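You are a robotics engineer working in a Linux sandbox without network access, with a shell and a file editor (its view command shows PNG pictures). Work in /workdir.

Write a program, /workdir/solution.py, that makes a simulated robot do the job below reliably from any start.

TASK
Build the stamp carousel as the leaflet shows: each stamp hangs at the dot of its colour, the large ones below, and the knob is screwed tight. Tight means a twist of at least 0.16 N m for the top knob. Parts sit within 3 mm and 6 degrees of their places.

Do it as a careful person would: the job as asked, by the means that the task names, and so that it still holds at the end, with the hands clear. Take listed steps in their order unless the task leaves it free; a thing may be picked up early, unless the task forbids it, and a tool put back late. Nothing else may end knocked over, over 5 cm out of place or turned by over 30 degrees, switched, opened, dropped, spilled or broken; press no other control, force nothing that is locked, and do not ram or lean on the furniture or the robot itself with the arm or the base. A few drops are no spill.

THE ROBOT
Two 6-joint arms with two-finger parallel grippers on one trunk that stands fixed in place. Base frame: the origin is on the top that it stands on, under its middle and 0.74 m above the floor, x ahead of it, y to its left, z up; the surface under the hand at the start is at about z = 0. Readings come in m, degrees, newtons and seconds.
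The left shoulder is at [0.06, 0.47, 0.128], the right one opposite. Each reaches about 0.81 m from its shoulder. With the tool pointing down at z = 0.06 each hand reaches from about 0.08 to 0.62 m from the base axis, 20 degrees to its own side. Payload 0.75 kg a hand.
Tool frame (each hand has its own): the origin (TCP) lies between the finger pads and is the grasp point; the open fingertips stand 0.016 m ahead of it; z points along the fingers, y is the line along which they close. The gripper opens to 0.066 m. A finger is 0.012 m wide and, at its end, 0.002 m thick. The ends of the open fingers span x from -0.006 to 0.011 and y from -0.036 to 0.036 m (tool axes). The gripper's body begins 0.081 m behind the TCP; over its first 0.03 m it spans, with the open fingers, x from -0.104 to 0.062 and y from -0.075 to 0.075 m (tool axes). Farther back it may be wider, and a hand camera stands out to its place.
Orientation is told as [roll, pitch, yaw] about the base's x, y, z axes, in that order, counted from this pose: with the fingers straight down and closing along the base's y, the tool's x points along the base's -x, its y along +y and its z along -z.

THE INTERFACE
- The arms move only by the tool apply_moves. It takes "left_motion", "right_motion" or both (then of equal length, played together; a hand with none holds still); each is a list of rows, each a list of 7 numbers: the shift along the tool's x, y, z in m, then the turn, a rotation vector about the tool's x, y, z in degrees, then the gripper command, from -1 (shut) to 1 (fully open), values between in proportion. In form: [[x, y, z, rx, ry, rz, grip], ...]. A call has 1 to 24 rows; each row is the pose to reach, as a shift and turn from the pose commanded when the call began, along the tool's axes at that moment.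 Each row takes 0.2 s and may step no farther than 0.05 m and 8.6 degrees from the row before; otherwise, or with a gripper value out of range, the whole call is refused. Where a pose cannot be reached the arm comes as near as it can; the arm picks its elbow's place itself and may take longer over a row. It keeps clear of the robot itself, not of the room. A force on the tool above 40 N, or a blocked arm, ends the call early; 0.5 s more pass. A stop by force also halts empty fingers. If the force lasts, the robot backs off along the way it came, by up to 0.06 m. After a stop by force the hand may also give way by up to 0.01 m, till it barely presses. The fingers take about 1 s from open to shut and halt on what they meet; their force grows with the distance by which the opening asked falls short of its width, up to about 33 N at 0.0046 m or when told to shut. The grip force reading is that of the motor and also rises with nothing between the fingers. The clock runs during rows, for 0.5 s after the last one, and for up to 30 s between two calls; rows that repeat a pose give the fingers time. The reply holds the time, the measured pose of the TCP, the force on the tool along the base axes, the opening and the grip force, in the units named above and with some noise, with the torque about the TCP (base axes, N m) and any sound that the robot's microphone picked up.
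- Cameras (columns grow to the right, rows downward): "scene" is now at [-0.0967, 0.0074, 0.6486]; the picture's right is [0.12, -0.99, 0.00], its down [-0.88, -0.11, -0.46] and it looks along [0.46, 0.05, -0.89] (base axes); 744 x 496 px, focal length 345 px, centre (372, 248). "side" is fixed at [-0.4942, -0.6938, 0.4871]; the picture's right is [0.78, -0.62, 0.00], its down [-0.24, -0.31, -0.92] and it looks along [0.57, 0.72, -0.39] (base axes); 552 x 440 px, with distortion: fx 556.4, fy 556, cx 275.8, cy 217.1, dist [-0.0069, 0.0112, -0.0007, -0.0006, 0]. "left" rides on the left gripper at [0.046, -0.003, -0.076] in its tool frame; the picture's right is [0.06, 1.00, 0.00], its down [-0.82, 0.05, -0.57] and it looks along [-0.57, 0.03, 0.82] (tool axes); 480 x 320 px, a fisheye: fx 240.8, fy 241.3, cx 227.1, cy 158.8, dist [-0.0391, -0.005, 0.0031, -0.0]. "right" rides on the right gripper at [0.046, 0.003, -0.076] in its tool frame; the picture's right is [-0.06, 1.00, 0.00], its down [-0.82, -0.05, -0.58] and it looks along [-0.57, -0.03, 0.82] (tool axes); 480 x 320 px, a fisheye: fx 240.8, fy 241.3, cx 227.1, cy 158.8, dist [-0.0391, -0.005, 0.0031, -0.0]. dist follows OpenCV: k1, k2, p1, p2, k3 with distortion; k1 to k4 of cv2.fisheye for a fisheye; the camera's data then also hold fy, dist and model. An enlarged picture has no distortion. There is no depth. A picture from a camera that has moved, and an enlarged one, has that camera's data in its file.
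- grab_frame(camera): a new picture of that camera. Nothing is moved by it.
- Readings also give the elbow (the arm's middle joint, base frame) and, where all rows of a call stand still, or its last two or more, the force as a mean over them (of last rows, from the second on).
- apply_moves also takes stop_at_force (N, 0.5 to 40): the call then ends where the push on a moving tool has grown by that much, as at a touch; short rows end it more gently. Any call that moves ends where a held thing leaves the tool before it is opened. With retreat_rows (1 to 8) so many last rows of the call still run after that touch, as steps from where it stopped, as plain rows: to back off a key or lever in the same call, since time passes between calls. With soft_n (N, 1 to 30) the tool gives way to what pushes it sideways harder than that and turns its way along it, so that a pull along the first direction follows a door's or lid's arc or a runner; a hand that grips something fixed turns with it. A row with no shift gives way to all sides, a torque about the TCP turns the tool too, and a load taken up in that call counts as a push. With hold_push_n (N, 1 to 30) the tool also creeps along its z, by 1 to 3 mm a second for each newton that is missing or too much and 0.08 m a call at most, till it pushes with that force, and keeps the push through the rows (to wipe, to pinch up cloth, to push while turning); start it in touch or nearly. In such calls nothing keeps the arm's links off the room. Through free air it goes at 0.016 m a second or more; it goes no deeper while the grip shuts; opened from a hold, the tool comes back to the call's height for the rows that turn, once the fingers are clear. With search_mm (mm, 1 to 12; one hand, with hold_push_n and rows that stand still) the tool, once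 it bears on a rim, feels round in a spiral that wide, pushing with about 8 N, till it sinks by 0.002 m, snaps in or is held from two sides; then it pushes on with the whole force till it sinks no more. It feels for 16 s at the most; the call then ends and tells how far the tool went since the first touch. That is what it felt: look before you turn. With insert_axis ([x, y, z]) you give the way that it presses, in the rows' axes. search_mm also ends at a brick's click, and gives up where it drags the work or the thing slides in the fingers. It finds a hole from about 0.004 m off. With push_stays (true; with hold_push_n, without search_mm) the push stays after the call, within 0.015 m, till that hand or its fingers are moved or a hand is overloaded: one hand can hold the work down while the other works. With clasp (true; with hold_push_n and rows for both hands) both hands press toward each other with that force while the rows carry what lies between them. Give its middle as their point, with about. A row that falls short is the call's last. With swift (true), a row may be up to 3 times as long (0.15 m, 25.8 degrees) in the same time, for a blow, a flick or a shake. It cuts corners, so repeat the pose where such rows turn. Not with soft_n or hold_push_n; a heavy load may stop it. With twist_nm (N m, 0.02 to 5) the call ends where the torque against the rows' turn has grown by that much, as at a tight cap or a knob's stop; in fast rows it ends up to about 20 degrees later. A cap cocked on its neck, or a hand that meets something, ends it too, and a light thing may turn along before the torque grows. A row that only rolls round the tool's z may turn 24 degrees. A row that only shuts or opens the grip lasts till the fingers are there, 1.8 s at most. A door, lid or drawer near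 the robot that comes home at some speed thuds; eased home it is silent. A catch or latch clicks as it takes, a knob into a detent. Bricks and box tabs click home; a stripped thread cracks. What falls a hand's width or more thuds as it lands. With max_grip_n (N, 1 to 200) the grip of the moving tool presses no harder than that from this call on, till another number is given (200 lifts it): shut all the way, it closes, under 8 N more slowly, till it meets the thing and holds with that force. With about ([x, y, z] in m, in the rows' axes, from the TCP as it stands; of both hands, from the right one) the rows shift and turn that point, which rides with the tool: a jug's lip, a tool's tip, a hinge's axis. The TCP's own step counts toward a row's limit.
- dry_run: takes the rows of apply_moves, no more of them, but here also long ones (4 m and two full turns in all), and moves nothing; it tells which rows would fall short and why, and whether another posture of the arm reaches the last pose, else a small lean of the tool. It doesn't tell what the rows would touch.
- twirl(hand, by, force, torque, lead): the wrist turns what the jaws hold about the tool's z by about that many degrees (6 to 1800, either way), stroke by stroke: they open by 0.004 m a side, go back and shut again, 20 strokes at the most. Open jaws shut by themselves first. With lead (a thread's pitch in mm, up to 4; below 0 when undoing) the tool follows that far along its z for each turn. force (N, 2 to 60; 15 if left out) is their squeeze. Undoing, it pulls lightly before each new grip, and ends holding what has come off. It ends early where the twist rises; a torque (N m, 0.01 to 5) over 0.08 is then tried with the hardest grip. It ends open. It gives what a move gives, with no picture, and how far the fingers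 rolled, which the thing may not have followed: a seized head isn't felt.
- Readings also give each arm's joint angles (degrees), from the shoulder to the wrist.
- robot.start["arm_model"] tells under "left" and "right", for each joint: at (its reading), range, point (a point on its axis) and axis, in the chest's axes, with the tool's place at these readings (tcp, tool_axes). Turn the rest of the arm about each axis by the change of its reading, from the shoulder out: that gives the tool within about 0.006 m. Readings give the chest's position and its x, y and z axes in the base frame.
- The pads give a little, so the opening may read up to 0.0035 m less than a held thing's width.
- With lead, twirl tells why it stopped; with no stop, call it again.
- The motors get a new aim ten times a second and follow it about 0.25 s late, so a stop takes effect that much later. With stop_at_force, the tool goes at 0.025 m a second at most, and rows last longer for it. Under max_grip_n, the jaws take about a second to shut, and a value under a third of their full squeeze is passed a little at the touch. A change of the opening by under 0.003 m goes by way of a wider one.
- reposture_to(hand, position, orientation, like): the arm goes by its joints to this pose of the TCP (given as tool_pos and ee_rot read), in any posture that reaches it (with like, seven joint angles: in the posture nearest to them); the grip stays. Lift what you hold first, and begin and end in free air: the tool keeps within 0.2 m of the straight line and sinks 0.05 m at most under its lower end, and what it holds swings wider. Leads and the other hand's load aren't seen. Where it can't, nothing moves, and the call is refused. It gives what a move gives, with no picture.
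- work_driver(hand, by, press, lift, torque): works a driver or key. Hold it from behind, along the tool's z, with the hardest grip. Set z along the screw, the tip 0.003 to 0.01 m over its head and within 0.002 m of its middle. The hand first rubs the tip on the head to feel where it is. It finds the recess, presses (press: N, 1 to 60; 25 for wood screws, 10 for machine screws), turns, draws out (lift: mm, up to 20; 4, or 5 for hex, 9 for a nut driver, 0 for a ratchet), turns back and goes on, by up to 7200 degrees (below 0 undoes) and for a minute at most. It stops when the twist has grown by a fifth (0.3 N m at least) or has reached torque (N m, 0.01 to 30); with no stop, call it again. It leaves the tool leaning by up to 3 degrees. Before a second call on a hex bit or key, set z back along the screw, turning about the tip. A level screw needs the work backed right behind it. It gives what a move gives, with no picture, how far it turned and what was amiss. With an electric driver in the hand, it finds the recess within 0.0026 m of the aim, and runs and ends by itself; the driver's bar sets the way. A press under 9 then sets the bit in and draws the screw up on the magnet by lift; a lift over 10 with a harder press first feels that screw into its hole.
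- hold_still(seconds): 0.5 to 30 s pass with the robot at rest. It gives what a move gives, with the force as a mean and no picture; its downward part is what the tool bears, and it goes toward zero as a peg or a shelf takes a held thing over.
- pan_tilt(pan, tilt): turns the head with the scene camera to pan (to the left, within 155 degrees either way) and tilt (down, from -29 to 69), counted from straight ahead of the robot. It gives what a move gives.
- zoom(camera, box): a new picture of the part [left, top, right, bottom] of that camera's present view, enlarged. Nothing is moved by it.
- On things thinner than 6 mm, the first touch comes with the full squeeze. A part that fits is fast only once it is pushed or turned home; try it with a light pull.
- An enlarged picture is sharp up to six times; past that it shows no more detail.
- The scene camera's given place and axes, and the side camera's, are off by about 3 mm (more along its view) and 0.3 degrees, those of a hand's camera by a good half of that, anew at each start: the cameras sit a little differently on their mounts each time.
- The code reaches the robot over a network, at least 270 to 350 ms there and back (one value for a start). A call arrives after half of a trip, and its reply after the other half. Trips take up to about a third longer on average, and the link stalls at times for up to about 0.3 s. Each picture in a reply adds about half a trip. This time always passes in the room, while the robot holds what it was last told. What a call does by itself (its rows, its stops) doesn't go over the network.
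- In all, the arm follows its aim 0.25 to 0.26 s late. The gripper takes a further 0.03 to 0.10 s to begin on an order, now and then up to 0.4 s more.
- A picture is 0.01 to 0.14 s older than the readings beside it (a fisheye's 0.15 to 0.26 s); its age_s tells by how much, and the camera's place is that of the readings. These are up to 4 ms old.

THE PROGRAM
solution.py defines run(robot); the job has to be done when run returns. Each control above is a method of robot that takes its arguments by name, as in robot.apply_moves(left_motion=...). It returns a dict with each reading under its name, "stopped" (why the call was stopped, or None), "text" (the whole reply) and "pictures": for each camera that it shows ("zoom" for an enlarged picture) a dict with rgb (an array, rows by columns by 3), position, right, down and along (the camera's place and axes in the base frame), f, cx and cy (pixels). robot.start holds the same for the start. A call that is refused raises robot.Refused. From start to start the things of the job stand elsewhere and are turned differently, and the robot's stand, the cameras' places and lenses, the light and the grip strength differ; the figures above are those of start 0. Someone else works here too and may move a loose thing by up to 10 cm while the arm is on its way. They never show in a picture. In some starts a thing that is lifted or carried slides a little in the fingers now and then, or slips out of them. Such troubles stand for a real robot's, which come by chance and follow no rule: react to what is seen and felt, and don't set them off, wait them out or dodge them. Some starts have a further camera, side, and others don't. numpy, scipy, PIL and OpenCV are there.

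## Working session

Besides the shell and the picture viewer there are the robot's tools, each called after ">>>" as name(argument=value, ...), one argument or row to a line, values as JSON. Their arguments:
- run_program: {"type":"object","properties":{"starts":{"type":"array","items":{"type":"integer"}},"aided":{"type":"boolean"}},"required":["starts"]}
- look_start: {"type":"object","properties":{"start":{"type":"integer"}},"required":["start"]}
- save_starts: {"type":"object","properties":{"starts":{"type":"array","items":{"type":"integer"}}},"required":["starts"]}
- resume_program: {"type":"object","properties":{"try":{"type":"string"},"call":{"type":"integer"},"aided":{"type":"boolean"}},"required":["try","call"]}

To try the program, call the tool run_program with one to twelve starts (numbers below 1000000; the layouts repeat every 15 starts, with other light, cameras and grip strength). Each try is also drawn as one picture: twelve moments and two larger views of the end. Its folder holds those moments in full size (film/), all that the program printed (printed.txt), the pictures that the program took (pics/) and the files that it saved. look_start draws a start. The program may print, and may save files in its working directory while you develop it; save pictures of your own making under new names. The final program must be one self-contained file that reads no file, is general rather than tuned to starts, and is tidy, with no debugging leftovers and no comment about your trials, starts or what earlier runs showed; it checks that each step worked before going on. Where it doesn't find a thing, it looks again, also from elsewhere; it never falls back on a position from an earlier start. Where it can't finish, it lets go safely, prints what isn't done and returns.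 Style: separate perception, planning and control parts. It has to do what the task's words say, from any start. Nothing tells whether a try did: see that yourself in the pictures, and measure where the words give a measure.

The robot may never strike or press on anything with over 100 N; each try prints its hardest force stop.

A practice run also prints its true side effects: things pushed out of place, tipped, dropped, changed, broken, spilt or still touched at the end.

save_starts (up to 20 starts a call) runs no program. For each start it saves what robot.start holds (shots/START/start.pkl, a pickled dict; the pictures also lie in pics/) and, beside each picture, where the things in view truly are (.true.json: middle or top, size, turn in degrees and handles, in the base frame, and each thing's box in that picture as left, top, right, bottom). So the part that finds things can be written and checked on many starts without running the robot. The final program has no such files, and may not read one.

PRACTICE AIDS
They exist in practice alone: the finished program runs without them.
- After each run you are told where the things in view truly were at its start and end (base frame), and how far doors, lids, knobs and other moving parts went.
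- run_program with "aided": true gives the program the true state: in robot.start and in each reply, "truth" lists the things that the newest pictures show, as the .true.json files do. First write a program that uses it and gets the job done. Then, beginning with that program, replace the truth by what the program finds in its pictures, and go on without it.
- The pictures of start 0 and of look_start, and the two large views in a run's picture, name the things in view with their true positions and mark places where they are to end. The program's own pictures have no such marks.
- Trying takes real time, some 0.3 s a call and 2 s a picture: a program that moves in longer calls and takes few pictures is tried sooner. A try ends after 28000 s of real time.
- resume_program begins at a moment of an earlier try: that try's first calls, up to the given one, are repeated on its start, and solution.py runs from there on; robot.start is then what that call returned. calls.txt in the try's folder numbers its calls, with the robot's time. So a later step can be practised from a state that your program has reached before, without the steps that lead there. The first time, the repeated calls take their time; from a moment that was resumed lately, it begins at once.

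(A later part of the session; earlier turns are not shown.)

View /workdir/pics/a.png

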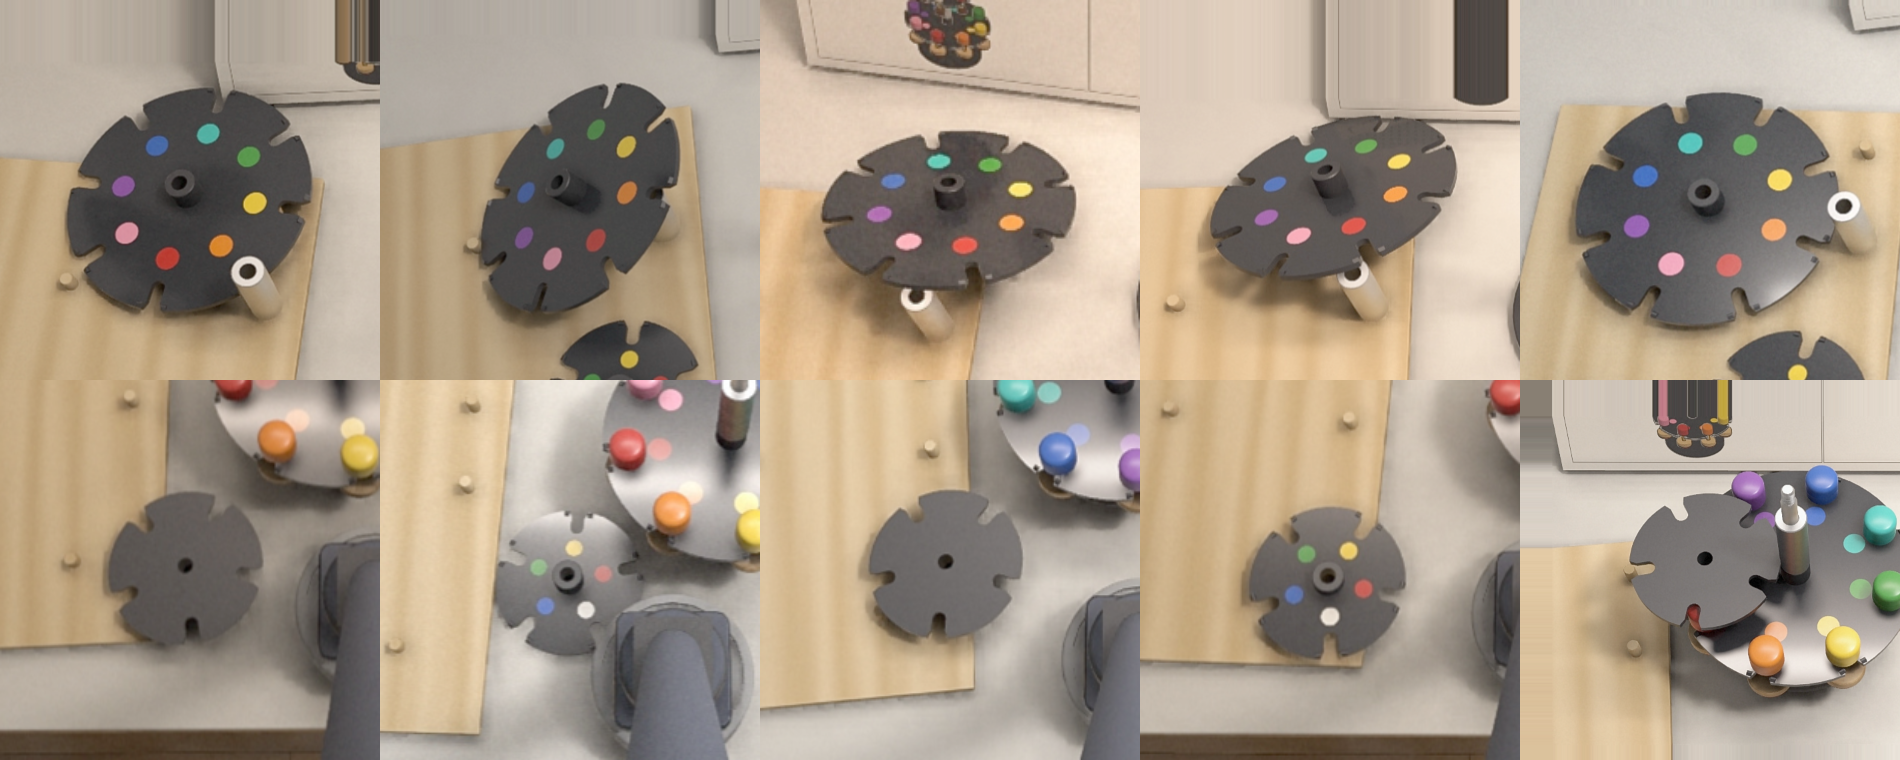

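```bash
cd /workdir; cat src/30_shapes.py | sed -n 1,215p
```

```text
# =============================================================================
# Perception: shapes and the edges that they show
# =============================================================================


def beyond(*excess):
    """Distance from a solid, given how far points lie outside it in square directions."""
    excess = np.array(excess)
    return norm(np.maximum(excess, 0), axis=0) + np.minimum(excess.max(0), 0)


def cylinder_gap(points, radius, low, high):
    return beyond(np.hypot(points[:, 0], points[:, 1]) - radius,
                  np.maximum(low - points[:, 2], points[:, 2] - high))


class Piece:
    """A piece of a shape; by default it shows, hides and fills nothing."""

    skin = np.zeros((0, 3))

    def edges(self, eye):
        """Points of the outline as seen from eye, and the outline's direction at them."""
        return np.zeros((2, 0, 3))

    def hides(self, points, eye):
        """Which points lie behind this piece."""
        return np.zeros(len(points), bool)

    def gap(self, points):
        """How far points are from this piece."""
        return np.full(len(points), np.inf)


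class Lathe(Piece):
    """A convex turned solid about z, from its (radius, height) profile in mm, bottom to top."""

    def __init__(self, profile, pitch=1.2):
        self.r, self.z = np.array(profile, float).T * MM
        self.pitch, self.middle = pitch * MM, UP * (self.z[0] + self.z[-1]) / 2
        levels = np.linspace(self.z[0], self.z[-1], 2 + int(np.ptp(self.z) / (15 * MM)))
        rings = [ring(self.r.max() / MM, z / MM, pitch=8).points for z in levels]
        self.skin = np.vstack([self.middle, *rings])

    def gap(self, points):
        return cylinder_gap(points, self.r.max(), self.z[0], self.z[-1])

    def edges(self, eye):
        r = np.r_[0, self.r, 0]
        z = np.r_[self.z[0], self.z, self.z[-1]]
        nr, nz = np.diff(z), -np.diff(r)
        reach = np.maximum(nr * np.hypot(eye[0], eye[1]), 1e-12)
        half = np.arccos(np.clip((nr * r[:-1] + nz * (z[:-1] - eye[2])) / reach, -1, 1))
        r, z, half = np.repeat(self.r, 2), np.repeat(self.z, 2), np.repeat(half, 2)[1:-1]
        along = np.r_[0, np.cumsum(norm([np.diff(r), np.diff(z), r[1:] * np.diff(half)], axis=0))]
        count = max(4, int(along[-1] / self.pitch))
        at = (np.arange(count) + 0.5) * along[-1] / count
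        at = at[np.sin(np.interp(at, along, half)) > 1e-6]

        def trace(s, side):
            angle = bearing(eye) + side * np.interp(s, along, half)
            radius = np.interp(s, along, r)
            return np.c_[radius * np.cos(angle), radius * np.sin(angle), np.interp(s, along, z)]

        points = [trace(at, side) for side in (1, -1)]
        ways = [side * (trace(at + 1e-4, side) - trace(at - 1e-4, side)) for side in (1, -1)]
        return np.vstack(points), unit(np.vstack(ways))

    def hides(self, points, eye, margin=0.4 * MM):
        d = eye - points
        dz = np.where(np.abs(d[:, 2]) < 1e-9, 1e-9, d[:, 2])
        a, b = (self.z[0] - points[:, 2]) / dz, (self.z[-1] - points[:, 2]) / dz
        first, last = np.maximum(np.minimum(a, b), 0), np.minimum(np.maximum(a, b), 1)
        nearest = -(points[:, :2] * d[:, :2]).sum(1) / np.maximum((d[:, :2] ** 2).sum(1), 1e-12)
        tries = [nearest] + [(z - points[:, 2]) / dz for z in self.z]
        q = points + np.clip(tries, first, np.maximum(first, last))[..., None] * d
        inside = np.hypot(q[..., 0], q[..., 1]) < np.interp(q[..., 2], self.z, self.r) + margin
        return inside.any(0) & (last > first + 1e-4)


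class Curve(Piece):
    """A fixed edge, such as a printed dot or the mouth of a bore, seen from its +z side."""

    def __init__(self, points, ways):
        self.points, self.ways = points, unit(ways)

    def edges(self, eye):
        if unit(eye - self.points[0])[2] < 0.08:
            return self.points[:0], self.ways[:0]
        return self.points, self.ways


def ring(radius, z, centre=(0, 0), pitch=1.2):
    angle = np.linspace(0, 2 * np.pi, max(12, int(2 * np.pi * radius / pitch)), endpoint=False)
    c, s = np.cos(angle), np.sin(angle)
    return Curve(np.c_[centre[0] + radius * c, centre[1] + radius * s, 0 * c + z] * MM,
                 np.c_[-s, c, 0 * c])


def polyline(corners, pitch=1.2):
    """Evenly spaced points and directions along corners given in mm."""
    points, ways = [], []
    for a, b in itertools.pairwise(np.array(corners, float)):
        count = max(1, round(norm(b - a) / pitch))
        points += [a + (b - a) * (k + 0.5) / count for k in range(count)]
        ways += [b - a] * count
    return np.array(points) * MM, unit(ways)


class Plate(Piece):
    """The slotted disc of a wheel."""

    def __init__(self, radius, slots, seat, thick, half_slot, flare, half_mouth):
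        self.radius, self.slots, self.seat = radius * MM, slots, seat * MM
        self.thick, self.half_slot = thick * MM, half_slot * MM
        mouth = np.sqrt(radius ** 2 - half_mouth ** 2)
        corners = [(mouth, -half_mouth), (radius - flare, -half_slot)]
        corners += [(seat - half_slot * np.sin(a), -half_slot * np.cos(a))
                    for a in np.linspace(0, np.pi, 11)]
        corners += [(radius - flare, half_slot)]
        start = np.arcsin(half_mouth / radius)
        corners += [(radius * np.cos(a), radius * np.sin(a))
                    for a in np.linspace(start, 2 * np.pi / slots - start, 25)]
        points, ways = polyline([(x, y, thick) for x, y in corners], 1.6)
        turns = [turn(UP * 2 * np.pi * k / slots) for k in range(slots)]
        self.points = np.vstack([points @ R.T for R in turns])
        self.ways = np.vstack([ways @ R.T for R in turns])
        self.skin = np.vstack([ring(r, 0, pitch=10).points for r in np.arange(radius, 15, -12)])

    def gap(self, points):
        return cylinder_gap(points, self.radius, 0, self.thick)

    def edges(self, eye):
        """The upper edge where the side wall is out of sight, and both edges where it shows."""
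        facing = (np.cross(self.ways, UP) * unit(eye - self.points)).sum(1)
        lower = self.points - UP * self.thick
        upper_seen = (facing < 0) | (facing > 0.35)
        lower_seen = (facing >= 0) & ~self.hides(lower, eye)
        return (np.vstack([self.points[upper_seen], lower[lower_seen]]),
                np.vstack([self.ways[upper_seen], self.ways[lower_seen]]))

    def hides(self, points, eye):
        d = eye - points
        hidden = np.zeros(len(points), bool)
        for z in (0, self.thick):
            t = (z - points[:, 2]) / np.where(np.abs(d[:, 2]) < 1e-9, 1e-9, d[:, 2])
            q = points + t[:, None] * d
            r = np.hypot(q[:, 0], q[:, 1])
            angle = wrap(np.arctan2(q[:, 1], q[:, 0]) * self.slots) / self.slots
            in_slot = np.hypot(np.minimum(r * np.cos(angle) - self.seat, 0),
                               r * np.sin(angle)) < self.half_slot
            near_mouth = (r > self.radius - 6 * MM) & (np.abs(r * np.sin(angle)) < 7 * MM)
            hidden |= (t > 1e-4) & (t < 1) & (r < self.radius) & ~in_slot & ~near_mouth
        return hidden


class Box(Piece):
    """A block between two corners given in mm."""

    def __init__(self, low, high):
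        self.low, self.high = np.minimum(low, high) * MM, np.maximum(low, high) * MM
        ticks = [np.linspace(a, b, 2 + int((b - a) / (16 * MM)))
                 for a, b in zip(self.low, self.high)]
        lattice = np.array(list(itertools.product(*ticks)))
        self.skin = lattice[self.gap(lattice) > -1e-6]

    def gap(self, points):
        return beyond(*np.maximum(self.low - points, points - self.high).T)

    def hides(self, points, eye):
        a, b = ((side - points) / (eye - points + 1e-12) for side in (self.low, self.high))
        return np.maximum(np.minimum(a, b).max(1), 1e-3) < np.minimum(np.maximum(a, b).min(1), 1)


class Shape:
    """A rigid thing made of named pieces that hide one another."""

    def __init__(self, **pieces):
        self.pieces = pieces
        self.skin = np.vstack([piece.skin for piece in pieces.values()])
        self.middle = (self.skin.min(0) + self.skin.max(0)) / 2
        self.size = norm(self.skin - self.middle, axis=1).max()

    def gap(self, points):
        return np.min([piece.gap(points) for piece in self.pieces.values()], axis=0)

    def edges(self, eye):
        """Visible edge points, their directions and the names of their pieces."""
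        found = [(name, *piece.edges(eye)) for name, piece in self.pieces.items()]
        points = np.vstack([f[1] for f in found])
        ways = np.vstack([f[2] for f in found])
        names = np.concatenate([np.full(len(f[1]), f[0], object) for f in found])
        seen = np.ones(len(points), bool)
        for name, piece in self.pieces.items():
            seen &= (names == name) | ~piece.hides(points, eye)
        return points[seen], ways[seen], names[seen]

    def hides(self, points, eye):
        return np.any([piece.hides(points, eye) for piece in self.pieces.values()], axis=0)


def gaps(points, solids, horizon=0.04):
    """How far each point is from the nearest of some (shape, pose), up to the horizon."""
    least = np.full(len(points), horizon)
    for shape, pose in solids:
        apart = points - pose(shape.middle)
        near = np.einsum("ij,ij->i", apart, apart) < (shape.size + horizon) ** 2
        if near.any():
            least[near] = np.minimum(least[near], shape.gap(pose.inv()(points[near])))
    return least
```

```bash
cd /workdir; cat src/60_planning.py
```

```text
# =============================================================================
# Planning: grasps, routes and the order of the stamps
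# =============================================================================

HOVER = UP * 0.03
UNFIT = 10.0
OPEN_WIDTH = 0.066
FINGERTIPS = np.array([3, 0, 12]) * MM


def opening_for(width):
    return min(width + 15 * MM, OPEN_WIDTH)


def carrying(hold, place, towards):
    """The tool's pose that has a part, held at hold, at a place, with the hand facing towards."""
    stood = hold.inv()
    spin = towards - bearing(np.cross(stood.R[:, 1], UP))
    return Pose(place.p, turn(swing(UP, place.axis)) @ turn(UP * spin)) @ stood


def joint_steps(chain, a, b, pitch, angle):
    """Even steps from joint angles a to b, that one included."""
    count = int(max(norm(chain.pose(a).p - chain.pose(b).p) / pitch, abs(b - a).max() / angle)) + 1
    return [a + (b - a) * (k + 1) / count for k in range(count)]


class Planner:
    """Weighs poses and ways of one hand among the things as they now stand.

    A cost near 0 is comfortable; from UNFIT on, something would be hit or is out of reach.
    """

    ROOM_BEHIND = {"left": 0.165, "right": 0.27}
    BASE = Shape(plinth=Lathe([(109, 0), (109, 65)]), shoulder=Lathe([(73, 65), (73, 150)]),
                 motors=Lathe([(60, 150), (60, 180)]))
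    FOREARM_RADIUS = 32 * MM

    def __init__(self, world, hand, width=None, load=None, hold=None, ignoring=(), margin=0.012):
        self.tool, self.margin = world.tools[hand], margin
        self.chain, self.room = self.tool.chain, self.ROOM_BEHIND[hand]
        self.solids = world.solids([self.tool, load, *ignoring])
        self.hand = hand_shape(width or self.tool.width).skin
        self.skin = self.hand
        if load is not None:
            self.hold = hold or load.local
            self.skin = np.vstack([self.hand, self.hold(load.shape.skin)])
        self.floor = (BOARD_TOP + 4 * MM) * (self.skin[:, 2] < -0.06)

    def facing(self, point):
        return bearing(point - self.chain.shoulder)

    def strain(self, q):
        """The cost of nearing joint limits, straight joints, the room behind or barred postures."""
        slack = np.r_[np.minimum(q - self.chain.limits[:, 0], self.chain.limits[:, 1] - q),
                      q[4] - 10 * DEG, q[2] - self.chain.crook - 14 * DEG,
                      [norm(q - barred) - 2.5 * DEG for barred in self.tool.barred]] / (5 * DEG)
        behind = self.chain.upper * np.sin(-q[1]) * abs(np.sin(q[0]))
        return (np.maximum(1 - np.r_[slack, (self.room - behind) / 0.02 + 0.5], 0) ** 2).sum()

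    def clearances(self, path):
        """How far the hand, its load and the forearm keep from things, at some joint angles."""
        points = np.vstack([self.tool.pose_at(q)(self.skin) for q in path])
        height = points[:, 2].reshape(len(path), -1) - self.floor
        forearm = np.vstack([np.linspace(*self.chain.links(q + self.tool.offsets)[2][2:4], 10)
                             for q in path])
        return np.min([gap.reshape(len(path), -1).min(1) for gap in (
            gaps(points, self.solids), 3 * height + 0.6 * self.margin,
            gaps(forearm, self.solids, 0.08) - self.FOREARM_RADIUS)], axis=0)

    def costs(self, path):
        """The cost of each of some joint angles."""
        read_and_true = np.vstack([pose(self.hand) for q in path
                                   for pose in (self.chain.pose(q), self.tool.pose_at(q))])
        own = self.BASE.gap(read_and_true - flat(self.chain.shoulder)).reshape(len(path), -1).min(1)
        return UNFIT * (np.maximum(1 - self.clearances(path) / self.margin, 0) ** 2
                        + np.maximum(0.7 - own / 0.014, 0) ** 2 + [self.strain(q) for q in path])

    def cost(self, *poses):
        """The cost of taking some poses, with a liking for an unrolled wrist and a short reach."""
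        path = [self.tool.joints(pose) for pose in poses]
        stretch = max(norm(flat(poses[0].p - self.chain.shoulder)) - 0.5, 0)
        return self.costs(path).max() + 0.5 * path[0][3] ** 2 + 0.3 * path[0][5] ** 2 + 6 * stretch

    def best_facing(self, *places):
        """The cost and the bearing with which the hand best has its load at some places."""
        bearings = self.facing(places[0].p) + np.arange(-120, 121, 15) * DEG
        return min((self.cost(*(carrying(self.hold, place, towards) for place in places)), towards)
                   for towards in bearings)

    def best_goal(self, goals):
        """The cost, bearing and point that suit best to stand the load at one of some goals."""
        best = (np.inf, None, None)
        for dislike, point in sorted(goals, key=lambda goal: goal[0]):
            if dislike + 0.3 < best[0]:
                cost, towards = self.best_facing(Pose(point + UP * 2 * MM), Pose(point + HOVER))
                best = min(best, (cost + dislike, towards, point), key=lambda choice: choice[0])
        return best

    def route(self, goal):
        """Joint angles at the corners of the cheapest way to a pose, over what stands between."""
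        def lifted(pose):
            out = unit(flat(pose.p - self.chain.shoulder))
            shifts = [UP * rise + out * away for rise in (0.025, 0.05, 0.08, 0.12, 0.18)
                      for away in (0, 0.04, -0.05)]
            return [self.tool.joints(pose + shift) for shift in [0 * UP, *shifts]]

        def length(a, b):
            return norm(self.chain.pose(a).p - self.chain.pose(b).p)

        def leg(a, b):
            costs = self.costs(joint_steps(self.chain, a, b, 0.011, 6 * DEG))
            return length(a, b) + 0.1 * costs.sum()

        ups, downs = lifted(self.tool.pose), lifted(goal)
        start, end = ups[0], downs[0]
        ups = [(leg(start, q), q) for q in ups]
        downs = [(leg(end, q), q) for q in downs]
        best, least = None, np.inf
        for (first, a), (last, b) in sorted(itertools.product(ups, downs),
                                            key=lambda pair: pair[0][0] + pair[1][0]):
            if first + last + length(a, b) < least:
                cost = first + last + leg(a, b)
                if cost < least:
                    best, least = [a, b, end], cost
        return best


@dataclass
class Grasp:
    """A way to take a part: the tool's pose, the width between the jaws, and the way off."""

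    dislike: float
    pose: Pose
    width: float
    way_off: np.ndarray

    @property
    def poised(self):
        return self.pose + self.way_off


def standing_grasps(part, facing, leans):
    """Ways to take a standing part by its handle."""
    lean_to, kind = turn(swing(UP, part.pose.axis)), part.kind
    for (rank, lean), yaw in itertools.product(enumerate(leans), range(-165, 166, 15)):
        R = lean_to @ leaning(facing + yaw * DEG, lean * DEG)
        for dislike, pad in ((0, kind.pad), (1.2, kind.pad + [3 * MM, 0, 0])):
            yield Grasp(dislike + 0.15 * rank, Pose(part.handle - R @ pad, R),
                        kind.grip_width * MM, HOVER)


def low_grasps(point, width, towards, leans, dislike=0):
    """Grasps at a point just above the table, with the fingers leaning to a bearing."""
    for (rank, lean), side in itertools.product(enumerate(leans), (1, -1)):
        R = leaning(towards + np.pi * (side < 0), side * lean * DEG)
        yield Grasp(dislike + 0.15 * rank, Pose(point - R @ FINGERTIPS, R), width, -0.035 * R[:, 2])


def righting_grasps(kind, pose):
    """Ways to take a part that lies at a pose such that it can be stood up."""
    return low_grasps(pose(UP * kind.grip_height * MM), kind.grip_width * MM, bearing(-pose.axis),
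                      (42, 52, 34, 26))


def shifting_grasps(part):
    """Ways to take a lying part across a thick piece or by its ends, only to lay it elsewhere."""
    towards, leans = bearing(part.pose.axis), (0, 20, -20, 35, -35, 50, -50)
    for name, piece in part.shape.pieces.items():
        if name in ("body", "base"):
            yield from low_grasps(part.pose(piece.middle), 2 * piece.r.max(), towards, leans)
    yield from low_grasps(part.middle, 2 * part.shape.middle[2], towards + np.pi / 2, leans, 2)


def plan_grasp(world, hands, part, leans=(), goals=None):
    """The best (hand, grasp) to take a part, or None.

    Goals are (dislike, point); the part must then be fit to be stood at one of them.
    """
    tools, options, onward = list(world.tools.values()), [], {}

    @cache
    def planner(hand, width):
        return Planner(world, hand, opening_for(width), ignoring=[part, *tools], margin=0.008)

    for hand in hands:
        facing = bearing(part.handle - world.tools[hand].chain.shoulder)
        grasps = (standing_grasps(part, facing, leans) if part.standing else
                  righting_grasps(part.kind, part.pose) if goals else shifting_grasps(part))
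        options += [(g.dislike + planner(hand, g.width).cost(g.pose, g.poised), hand, g)
                    for g in grasps]
    best, least = None, UNFIT
    for cost, hand, grasp in sorted(options, key=lambda option: option[0]):
        hold = grasp.pose.inv() @ part.pose
        alike = (hand, *hold.p.round(3))
        if cost < least and goals and alike not in onward:
            laden = Planner(world, hand, opening_for(grasp.width), part, hold, tools)
            onward[alike] = laden.best_goal(goals)[0]
        if cost + onward.get(alike, 0) < least:
            best, least = (hand, grasp), cost + onward.get(alike, 0)
    return best


def resting_place(world, part, opening, spots):
    """The pose in which to put down a held part: standing, or else lying fit to be righted."""
    laden = Planner(world, part.parent.hand, opening, part)
    rooms = gaps(np.array([spot + UP * 0.02 for _, spot in spots]), laden.solids)
    spots = [(dislike + norm(spot - part.pose.p) + 3 * UNFIT * (room < 0.025), spot)
             for (dislike, spot), room in zip(spots, rooms)]
    cost, towards, spot = laden.best_goal(spots)
    if cost < UNFIT or part.standing:
        return carrying(part.local, Pose(spot), towards) @ part.local
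    bare = Planner(world, part.parent.hand, opening_for(part.kind.grip_width * MM), ignoring=[part])
    places = []
    for (dislike, spot), yaw in itertools.product(spots, upright(*range(0, 360, 30))):
        skin = yaw(part.skin)
        place = yaw @ part.pose + (spot - flat(yaw(part.middle)) - UP * skin[:, 2].min())
        pose, again = place @ part.local.inv(), next(righting_grasps(part.kind, place))
        places.append((dislike + laden.cost(pose, pose + HOVER)
                       + 0.3 * min(bare.cost(again.pose, again.poised), UNFIT), place))
    return min(places, key=lambda choice: choice[0])[1]


def lookouts(world, hand, point):
    """Poses from which a hand's camera sees a point on the table from different sides."""
    planner = Planner(world, hand, margin=0.025)
    for side in (0, 50, -50):
        towards = planner.facing(point) + side * DEG
        poses = (Pose(flat(point) - back * heading(towards) + UP * height, leaning(towards, 0))
                 for back, height in ((0.06, 0.1), (0.1, 0.11), (0.1, 0.17), (0.12, 0.23)))
        yield from itertools.islice((pose for pose in poses if planner.cost(pose) < 3), 1)


class Hanging:
    """Plans how a hand brings stamps to a wheel, turning it from one slot to the next."""

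    ARC = 55 * DEG
    ENTRY_ARC = 71.5 * DEG
    RAISED = 9 * MM

    def __init__(self, world, hand, wheel):
        self.world, self.wheel = world, wheel
        self.station = bearing(world.tools[hand].chain.shoulder - wheel.pose.p)
        base = wheel.stamps[0].shape.pieces["base"].r.max()
        self.outside = wheel.plate.radius + base + 8 * MM

    def angle(self, stamp):
        """How far a stamp's slot is turned from the side that faces the arm."""
        return wrap(bearing(self.wheel.pose.R @ self.wheel.slot(stamp)) - self.station)

    def place(self, angle, radius, raised=RAISED):
        """A stamp's pose at an angle and radius, raised above the height at which it hangs."""
        level = Pose(self.wheel.pose.p, turn(swing(UP, self.wheel.pose.axis)))
        return level @ Pose(radius * heading(self.station + angle)
                            + UP * (self.wheel.plate.thick - HEAD_BOTTOM + raised))

    def entry_costs(self, stamp):
        """The cost of bringing a stamp up to its slot, as a function of that slot's angle."""
        solids = self.world.solids([stamp, self.wheel, *self.world.tools.values(),
                                    *(other for other in self.wheel.stamps if other.fitted)])
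        angles = np.linspace(-self.ENTRY_ARC, self.ENTRY_ARC, 29)
        least = [gaps(np.vstack([self.place(angle, radius)(stamp.shape.skin)
                                 for radius in (self.outside, self.wheel.plate.radius)]),
                      solids).min() for angle in angles]
        costs = UNFIT * np.maximum(1 - (np.array(least) - 0.003) / 0.009, 0) ** 2 + angles ** 2

        def cost(angle):
            too_far = UNFIT + 3 * abs(wrap(angle))
            return np.interp(wrap(angle), angles, costs, too_far, too_far)

        return cost

    def next_stamp(self, stamps):
        """The cost of the stamp whose slot stands best, and that stamp."""
        return min(((self.entry_costs(stamp)(self.angle(stamp)), stamp) for stamp in stamps),
                   key=lambda choice: choice[0])

    def cranking(self, stamp):
        """How to turn a slot to the arm: a hung stamp to turn by and the one to bring, or None."""
        def apart(one, other):
            return abs(wrap(self.angle(one) - self.angle(other)))

        hung = [other for other in self.wheel.stamps if other.fitted or other.held]
        near = [other for other in hung if abs(self.angle(other)) < 2 * self.ARC]
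        leader = min(hung, key=partial(apart, stamp), default=None)
        if not near or apart(stamp, leader) > 2 * self.ARC:
            return None
        crank = min(near, key=partial(apart, leader))
        return crank, stamp if crank is leader else leader

    def reachable(self, stamp):
        return abs(self.angle(stamp)) < self.ENTRY_ARC or self.cranking(stamp) is not None

    def release_angle(self, stamp, later):
        """The angle to which to turn a stamp's slot so that one of the later ones stands well."""
        now = self.angle(stamp)
        slots = [(self.entry_costs(other), self.angle(other) - now) for other in later]
        if not slots:
            return now
        return min(np.linspace(-self.ARC, self.ARC, 45),
                   key=lambda angle: angle ** 2 + min(cost(apart + angle) for cost, apart in slots))
```

```bash
cd /workdir; cat src/70_arm.py src/75_handling.py
```

```text
# =============================================================================
# Control: one arm with its gripper and camera
# =============================================================================


class Setback(Exception):
    """A step did not work as planned."""


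class Arm:
    """Moves a hand to true poses, making up for sag and friction in the joints."""

    SAG = np.array([0, -0.165, -0.19, -0.5, -0.6, 0]) * DEG
    FRICTION = np.array([0.26, 0.14, 0.04, 0.05, 0.1, 0.12]) * DEG
    FRICTION_PER_LOAD = np.array([0, 0.078, 0.12, 0, 0, 0]) * DEG

    def __init__(self, robot, world, hand):
        self.robot, self.world, self.hand = robot, world, hand
        self.tool, self.camera = world.tools[hand], world.cameras[hand]
        self.chain = self.tool.chain
        self.command = self.tool.reading
        self.in_step = False
        self.opening = self.girth = OPEN_WIDTH
        self.trim = np.zeros(6)
        self.twist = 0.0

    @property
    def pose(self):
        return self.tool.pose

    @property
    def load(self):
        return next((part for part in self.world.parts if part.parent is self.tool), None)

    def upheld(self, q, drive=0):
        """The angles to command so that joints moving in the sense of drive come to rest at q."""
        load = self.chain.loads(q)
        return q + self.SAG * load + drive * (self.FRICTION + self.FRICTION_PER_LOAD * abs(load))

    def resync(self):
        """Makes the commanded pose known again; only in free air."""
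        if not self.in_step:
            pose = self.chain.pose(self.upheld(self.tool.q))
            angles = Rotation.from_matrix(pose.R @ TOOL_DOWN).as_euler("xyz", degrees=True)
            self.tool.read(self.robot.reposture_to(hand=self.hand, position=pose.p.tolist(),
                                                   orientation=angles.tolist()))
            self.command, self.in_step = pose, True

    def rows(self, commands):
        """The argument that gives the robot poses as the motors read them, one row each."""
        grip = float(np.clip(2 * self.opening / OPEN_WIDTH - 1, -1, 1))
        rows, last = [], np.zeros(3)
        for pose in commands:
            step = self.command.inv() @ pose
            short_way = rotvec(step.R) / DEG
            last = min(short_way, short_way - 360 * unit(short_way), key=lambda v: norm(v - last))
            rows.append([*step.p.tolist(), *last.tolist(), grip])
        return {f"{self.hand}_motion": rows}

    def hindrance(self, reply, commands):
        """What a reply tells of a row that failed, if any; that row's posture is then barred."""
        failed = re.search(r"(?:stopped in |\()row (\d+)(?:: .*short by| \().*", reply["text"])
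        if failed:
            self.tool.barred.append(self.chain.joints(commands[:int(failed[1])][-1]))
        return reply.get("stopped") or (failed and f"the {self.hand} arm falls short {failed[0]}")

    def send(self, commands, **options):
        """Plays poses, and raises a setback if the move is cut short or the load is lost."""
        for batch in itertools.batched(commands, 24):
            reply = self.robot.apply_moves(**self.rows(batch), **options)
            self.tool.read(reply)
            self.command = batch[-1]
            self.twist = -np.dot(reply[f"{self.hand}_ft_torque"], self.tool.reading.axis)
            trouble = self.hindrance(reply, batch)
            if trouble or norm(self.command.p - self.tool.reading.p) > 0.04:
                trouble = trouble or f"the {self.hand} arm has not followed"
                self.command, self.in_step = self.chain.pose(self.upheld(self.tool.q)), False
            if (part := self.load) and not self.feels_part():
                trouble = f"the {part.name} slipped out of the {self.hand} hand"
                self.world.lose(part)
                self.open_for(self.girth)
            if trouble:
                self.tool.read(self.robot.apply_moves(**self.rows([self.command])))
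                raise Setback(trouble)

    @contextmanager
    def leaving_by(self, way):
        """Backs the hand out through the poses of way() if what is done within fails."""
        try:
            yield
        except Setback:
            self.glide(*way())
            raise

    def follow(self, path, **options):
        """Goes through motor angles, one row each."""
        commands, last, drive = [self.command], self.tool.q, np.zeros(6)
        for q in path:
            drive = np.clip(drive + (q - last) / (0.04 * DEG), -1, 1)
            aim = self.chain.pose(self.upheld(q, drive) + self.trim)
            commands += commands[-1].towards(aim, 0.045, 8.4 * DEG)
            last = q
        self.send(commands[1:], **options)

    def travel(self, goal, margin=0.015):
        """Goes to a pose by a way that keeps the hand and its load clear."""
        width = self.tool.width if self.load else max(self.tool.width, self.opening)
        for _ in range(5):
            corners = Planner(self.world, self.hand, width, self.load, margin=margin).route(goal)
            path = [q for a, b in itertools.pairwise([self.tool.q, *corners])
                    if abs(b - a).max() > 1e-6
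                    for q in joint_steps(self.chain, a, b, 0.025, 7 * DEG)]
            if not path or self.can_follow(path):
                return self.follow(path)
        raise Setback(f"the {self.hand} arm finds no way")

    def can_follow(self, path):
        poses = [self.chain.pose(self.upheld(q)) for q in path[::-(len(path) // 24 + 1)][::-1]]
        return not self.hindrance(self.robot.dry_run(**self.rows(poses)), poses)

    def glide(self, *poses, pace=0.008, **options):
        """Goes along straight lines through poses, at most pace metres a row."""
        self.follow([self.tool.joints(pose) for a, b in itertools.pairwise([self.pose, *poses])
                     for pose in a.towards(b, pace, 5 * DEG)], **options)

    def settle(self, pose, point, sideways, upright, tries=3):
        """Nudges a point of the tool to within so many mm of its place; how far off it stays."""
        goal = pose(point)
        for _ in range(tries):
            now = self.pose
            miss, askew = goal - now(point), now.step_to(pose)[3:]
            if (norm(miss[:2]) < sideways * MM and abs(miss[2]) < upright * MM
                    and norm(askew) < 1.2 * DEG):
                break
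            askew *= max(0, 1 - 0.25 * DEG / max(norm(askew), 1e-9))
            q = self.tool.joints(now.turned(askew, now(point)) + miss)
            self.follow([q])
            self.trim = np.clip(0.8 * self.trim + 0.2 * (q - self.tool.q), -0.3 * DEG, 0.3 * DEG)
        return norm(goal - self.pose(point))

    def roll(self, degrees):
        """Turns the wrist about the fingers' axis."""
        steps = np.linspace(0, degrees, 2 + int(abs(degrees) / 20))[1:]
        self.send([self.command @ Pose(R=turn(UP * step * DEG)) for step in steps])

    def grip(self, opening, force=None):
        self.opening = opening
        self.send([self.command], **({"max_grip_n": force} if force else {}))

    def open_for(self, girth):
        """Has the fingers open, in the next move, for a part that is so wide."""
        self.girth, self.opening = girth, opening_for(girth)

    def release(self):
        self.grip(opening_for(self.girth))

    def feels_part(self):
        """Whether the fingers stand about as far apart as the part is wide."""
        return abs(self.tool.width + 1 * MM - self.girth) < 4 * MM

    def holds_well(self):
        """Whether the load sits in the fingers about as it is meant to."""
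        part = self.load
        askew = min(norm(part.local.axis - leaning(0, lean * DEG)[2]) for lean in part.kind.leans)
        slid = self.pose.inv()(part.handle) - part.kind.pad
        return isinstance(part, Wheel) or (askew < 12 * DEG and norm(slid / [7, 7, 4.5]) < MM)


# =============================================================================
# Control: finding, taking and putting down parts
# =============================================================================

FIRM_GRIP = 25
LIGHT_GRIP = 6
BLOCKED = 5 * MM


class Handler:
    """Finds, takes and puts down parts with both arms."""

    def __init__(self, robot):
        self.robot, self.world = robot, World(robot)
        self.arms = {hand: Arm(robot, self.world, hand) for hand in self.world.tools}
        self.spots = []
        self.stamp_arm = None

    def nearest_arm(self, point):
        return min(self.arms.values(), key=lambda arm: norm(point - arm.chain.shoulder))

    def park(self, but=None):
        """Takes hands out of each other's way and out of the head's view of the parts."""
        for arm in self.arms.values():
            towards = -np.sign(arm.chain.shoulder[1]) * 25 * DEG
            goal = Pose(flat(arm.chain.shoulder) + 0.25 * heading(towards) + UP * 0.18,
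                        leaning(towards, 0))
            if arm.load:
                goal = carrying(arm.load.local, Pose(flat(goal.p) + UP * 0.1), towards)
            if arm is not but and norm(goal.p - arm.pose.p) > 0.02:
                arm.travel(goal, margin=0.025)
                arm.resync()

    # -- looking

    def survey(self):
        """Finds the parts with the head, and lets each hand find its own true place from them."""
        world = self.world
        self.robot.pan_tilt(pan=0, tilt=68)
        for _ in range(2):
            if world.leaflet.lost:
                world.find_leaflet(world.overhead.view())
            world.search_table(undisturbed=True)
            if world.leaflet.lost or world.missing:
                self.park()
        self.find(world.foot)
        for arm in self.arms.values():
            self.orient(arm)
        self.note_places()

    def orient(self, arm):
        world = self.world
        world.sight_fingers(arm.hand)
        parts = [part for part in world.kit if part.loose and part.bearer
                 and self.nearest_arm(part.pose.p) is arm] or [world.foot]
        towards = bearing(np.mean([part.pose.p for part in parts], axis=0) - arm.chain.shoulder)
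        self.park(but=arm)
        for height in (0.135, 0.18):
            arm.travel(Pose(flat(arm.chain.shoulder) + 0.235 * heading(towards) + UP * height,
                            leaning(towards, -8 * DEG)), margin=0.035)
            arm.resync()
            if world.sight(arm.camera.view(), *parts, least=0.45):
                return
        raise Setback(f"the {arm.hand} hand does not see the parts")

    def note_places(self):
        """Notes the pegs, and the level spots that parts leave free for putting others down."""
        world = self.world
        world.fixtures += [(PEG, part.pose) for part in (world.short_sleeve, world.long_sleeve,
                                                         *world.wheels) if part.loose]
        homes = [stamp.pose.p for wheel in world.wheels for stamp in wheel.stamps if stamp.loose]
        if not homes:
            raise Setback("no stamp shows")
        self.spots = [(0, home) for home in homes]
        self.spots += [(5, flat(world.foot.pose.p) + 0.095 * heading(k)) for k in (-0.4, 0, 0.4)]
        if world.large_wheel.loose:
            self.spots += [(3, world.large_wheel.pose(0.045 * heading(k))) for k in range(6)]
        self.stamp_arm = self.nearest_arm(np.mean(homes, axis=0))

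    def take_stock(self, parts):
        """Counts those parts as lost that are no longer at their places."""
        if self.world.unseen(parts):
            self.park()
            for part in self.world.unseen(parts):
                self.world.lose(part)

    def find(self, *wanted):
        """Looks for missing parts with the head; if no wanted one shows, with the hands too."""
        world = self.world
        if all(part.lost for part in wanted) or (world.missing and not world.searched):
            self.park()
            world.search()
        places = [flat(part.pose.p) for part in (wanted[0], world.foot)]
        for place, arm in itertools.product(places, self.arms.values()):
            for pose in lookouts(world, arm.hand, place):
                if not all(part.lost for part in wanted):
                    return
                self.spot_from(arm, pose, place)
        if all(part.lost for part in wanted):
            raise Setback(f"the {wanted[0].name} is nowhere to be seen")

    def spot_from(self, arm, pose, place):
        if not arm.load:
            self.park(but=arm)
            arm.travel(pose, margin=0.025)
            self.world.spot(arm.camera.view(), self.world.missing, place + UP * BOARD_TOP / 2, 0.12)

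    def look_closer(self, part):
        """Looks at a toppled part from the side, for the height and the way that it lies."""
        arm = self.nearest_arm(part.middle)
        if part.kind.reversible and part.pose.axis @ (part.middle - arm.chain.shoulder) < 0:
            part.turn_over()
        self.park(but=arm)
        for pose in lookouts(self.world, arm.hand, part.middle):
            arm.travel(pose, margin=0.02)
            if self.world.sight(arm.camera.view(part.skin, 0.02), part, slack=part.sway(3, 4)):
                return

    def check_load(self, arm, view):
        """Looks how the held part sits in the fingers."""
        part = arm.load
        part.loosen(part.sway(0.3, 0.5))
        if not any(self.world.sight(view, part, slack=part.sway(*slack), least=0.5)
                   for slack in ((3, 6), (5, 15))):
            raise Setback(f"the {part.name} does not show in the fingers")

    # -- taking and putting down

    def fetch(self, part, goal, arms):
        """Gets a part into one of some arms, held so that it can be stood at a point; that arm.

        A part that lies awkwardly, or beyond these arms, is first put down on a free spot.
        """
        world, kind = self.world, part.kind
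        for _ in range(6):
            if part.held:
                arm = self.arms[part.parent.hand]
                if arm in arms and arm.holds_well():
                    return arm
                self.set_down(arm)
            self.find(part)
            if part.fitted:
                raise Setback(f"the {part.name} has dropped into its place")
            if not part.standing:
                self.look_closer(part)
            direct = (part.standing or kind.reversible) and plan_grasp(
                world, [arm.hand for arm in arms], part, kind.leans, [(0, goal)])
            plan = (direct
                    or plan_grasp(world, self.arms, part, (*kind.leans, 25, 45, -25), self.spots)
                    or plan_grasp(world, self.arms, part))
            if not plan:
                world.lose(part)
                break
            arm = self.arms[plan[0]]
            self.take(arm, part, plan[1])
            if not direct:
                self.set_down(arm)
            elif kind.reversible or isinstance(part, Wheel):
                return arm
            else:
                self.check_load(arm, arm.camera.view(part.skin, 0.015))
        raise Setback(f"there is no way to take the {part.name}")

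    def aim(self, arm, part, grasp):
        """Lines the poised hand up with a part by looks from close by; the corrected grasp pose."""
        hold = grasp.pose.inv() @ part.pose
        slack = (spread([4, 4, 2], 3) if isinstance(part, Wheel) else
                 spread([4, 4, 0.1], [0.1, 0.1, 0 if part.standing else 3]))
        for _ in range(3):
            if not self.world.sight(arm.camera.view(part.skin, 0.012), part, slack=slack):
                self.world.lose(part)
                raise Setback(f"the {part.name} is not where it was")
            pose = part.pose @ hold.inv()
            aside = norm(np.cross(pose.p - arm.pose.p, unit(grasp.way_off)))
            if aside > 3 * MM:
                arm.glide(pose + grasp.way_off)
            if aside < 6 * MM:
                break
        return pose

    def take(self, arm, part, grasp, lift=0.022):
        """Takes a part with a grasp, and lifts it."""
        self.park(but=arm)
        arm.open_for(grasp.width)
        arm.travel(grasp.poised)
        pose = self.aim(arm, part, grasp)
        with arm.leaving_by(lambda: [arm.pose + grasp.way_off]):
            arm.glide(pose + UP * 0.5 * MM)
            if arm.settle(pose, part.kind.pad, 1.3, 1.3) > BLOCKED:
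                self.world.lose(part)
                raise Setback(f"the fingers do not get round the {part.name}")
            arm.grip(0, FIRM_GRIP)
            if not arm.feels_part():
                arm.grip(opening_for(max(grasp.width, arm.tool.width - 7 * MM)))
                self.world.lose(part)
                raise Setback(f"the fingers missed the {part.name}")
            part.attach(arm.tool)
            part.local = part.local + [0, -arm.pose.inv()(part.middle)[1], 0]
            part.loosen(part.sway(0.7, 1))
            arm.glide(arm.pose + unit(grasp.way_off) * lift, pace=0.006)

    def set_down(self, arm):
        """Puts the held part down on the best free spot."""
        part = arm.load
        self.park(but=arm)
        place = resting_place(self.world, part, opening_for(arm.girth), self.spots)
        arm.travel(place @ part.local.inv() + HOVER)
        with suppress(Setback):
            self.check_load(arm, arm.camera.view(part.skin, 0.015))
        pose = place @ part.local.inv()
        arm.glide(pose + UP * 5.5 * MM)
        if arm.pose.p[2] - pose.p[2] > 5.5 * MM + 2 * BLOCKED:
            arm.glide(pose + HOVER)
            self.spots = [(dislike + UNFIT * (norm(flat(spot - part.middle)) < 0.02), spot)
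                          for dislike, spot in self.spots]
            raise Setback(f"something is in the way under the {part.name}")
        arm.glide(pose + UP * -0.5 * MM, pace=0.003)
        part.attach(self.world.table)
        part.local = place + flat(part.pose.p - place.p)
        part.loosen(spread([1.5, 1.5, 0.5], [0, 0, 2] if part.standing else 2))
        arm.release()
        arm.glide(arm.pose + UP * 0.02 + arm.pose.axis * -0.02)
```

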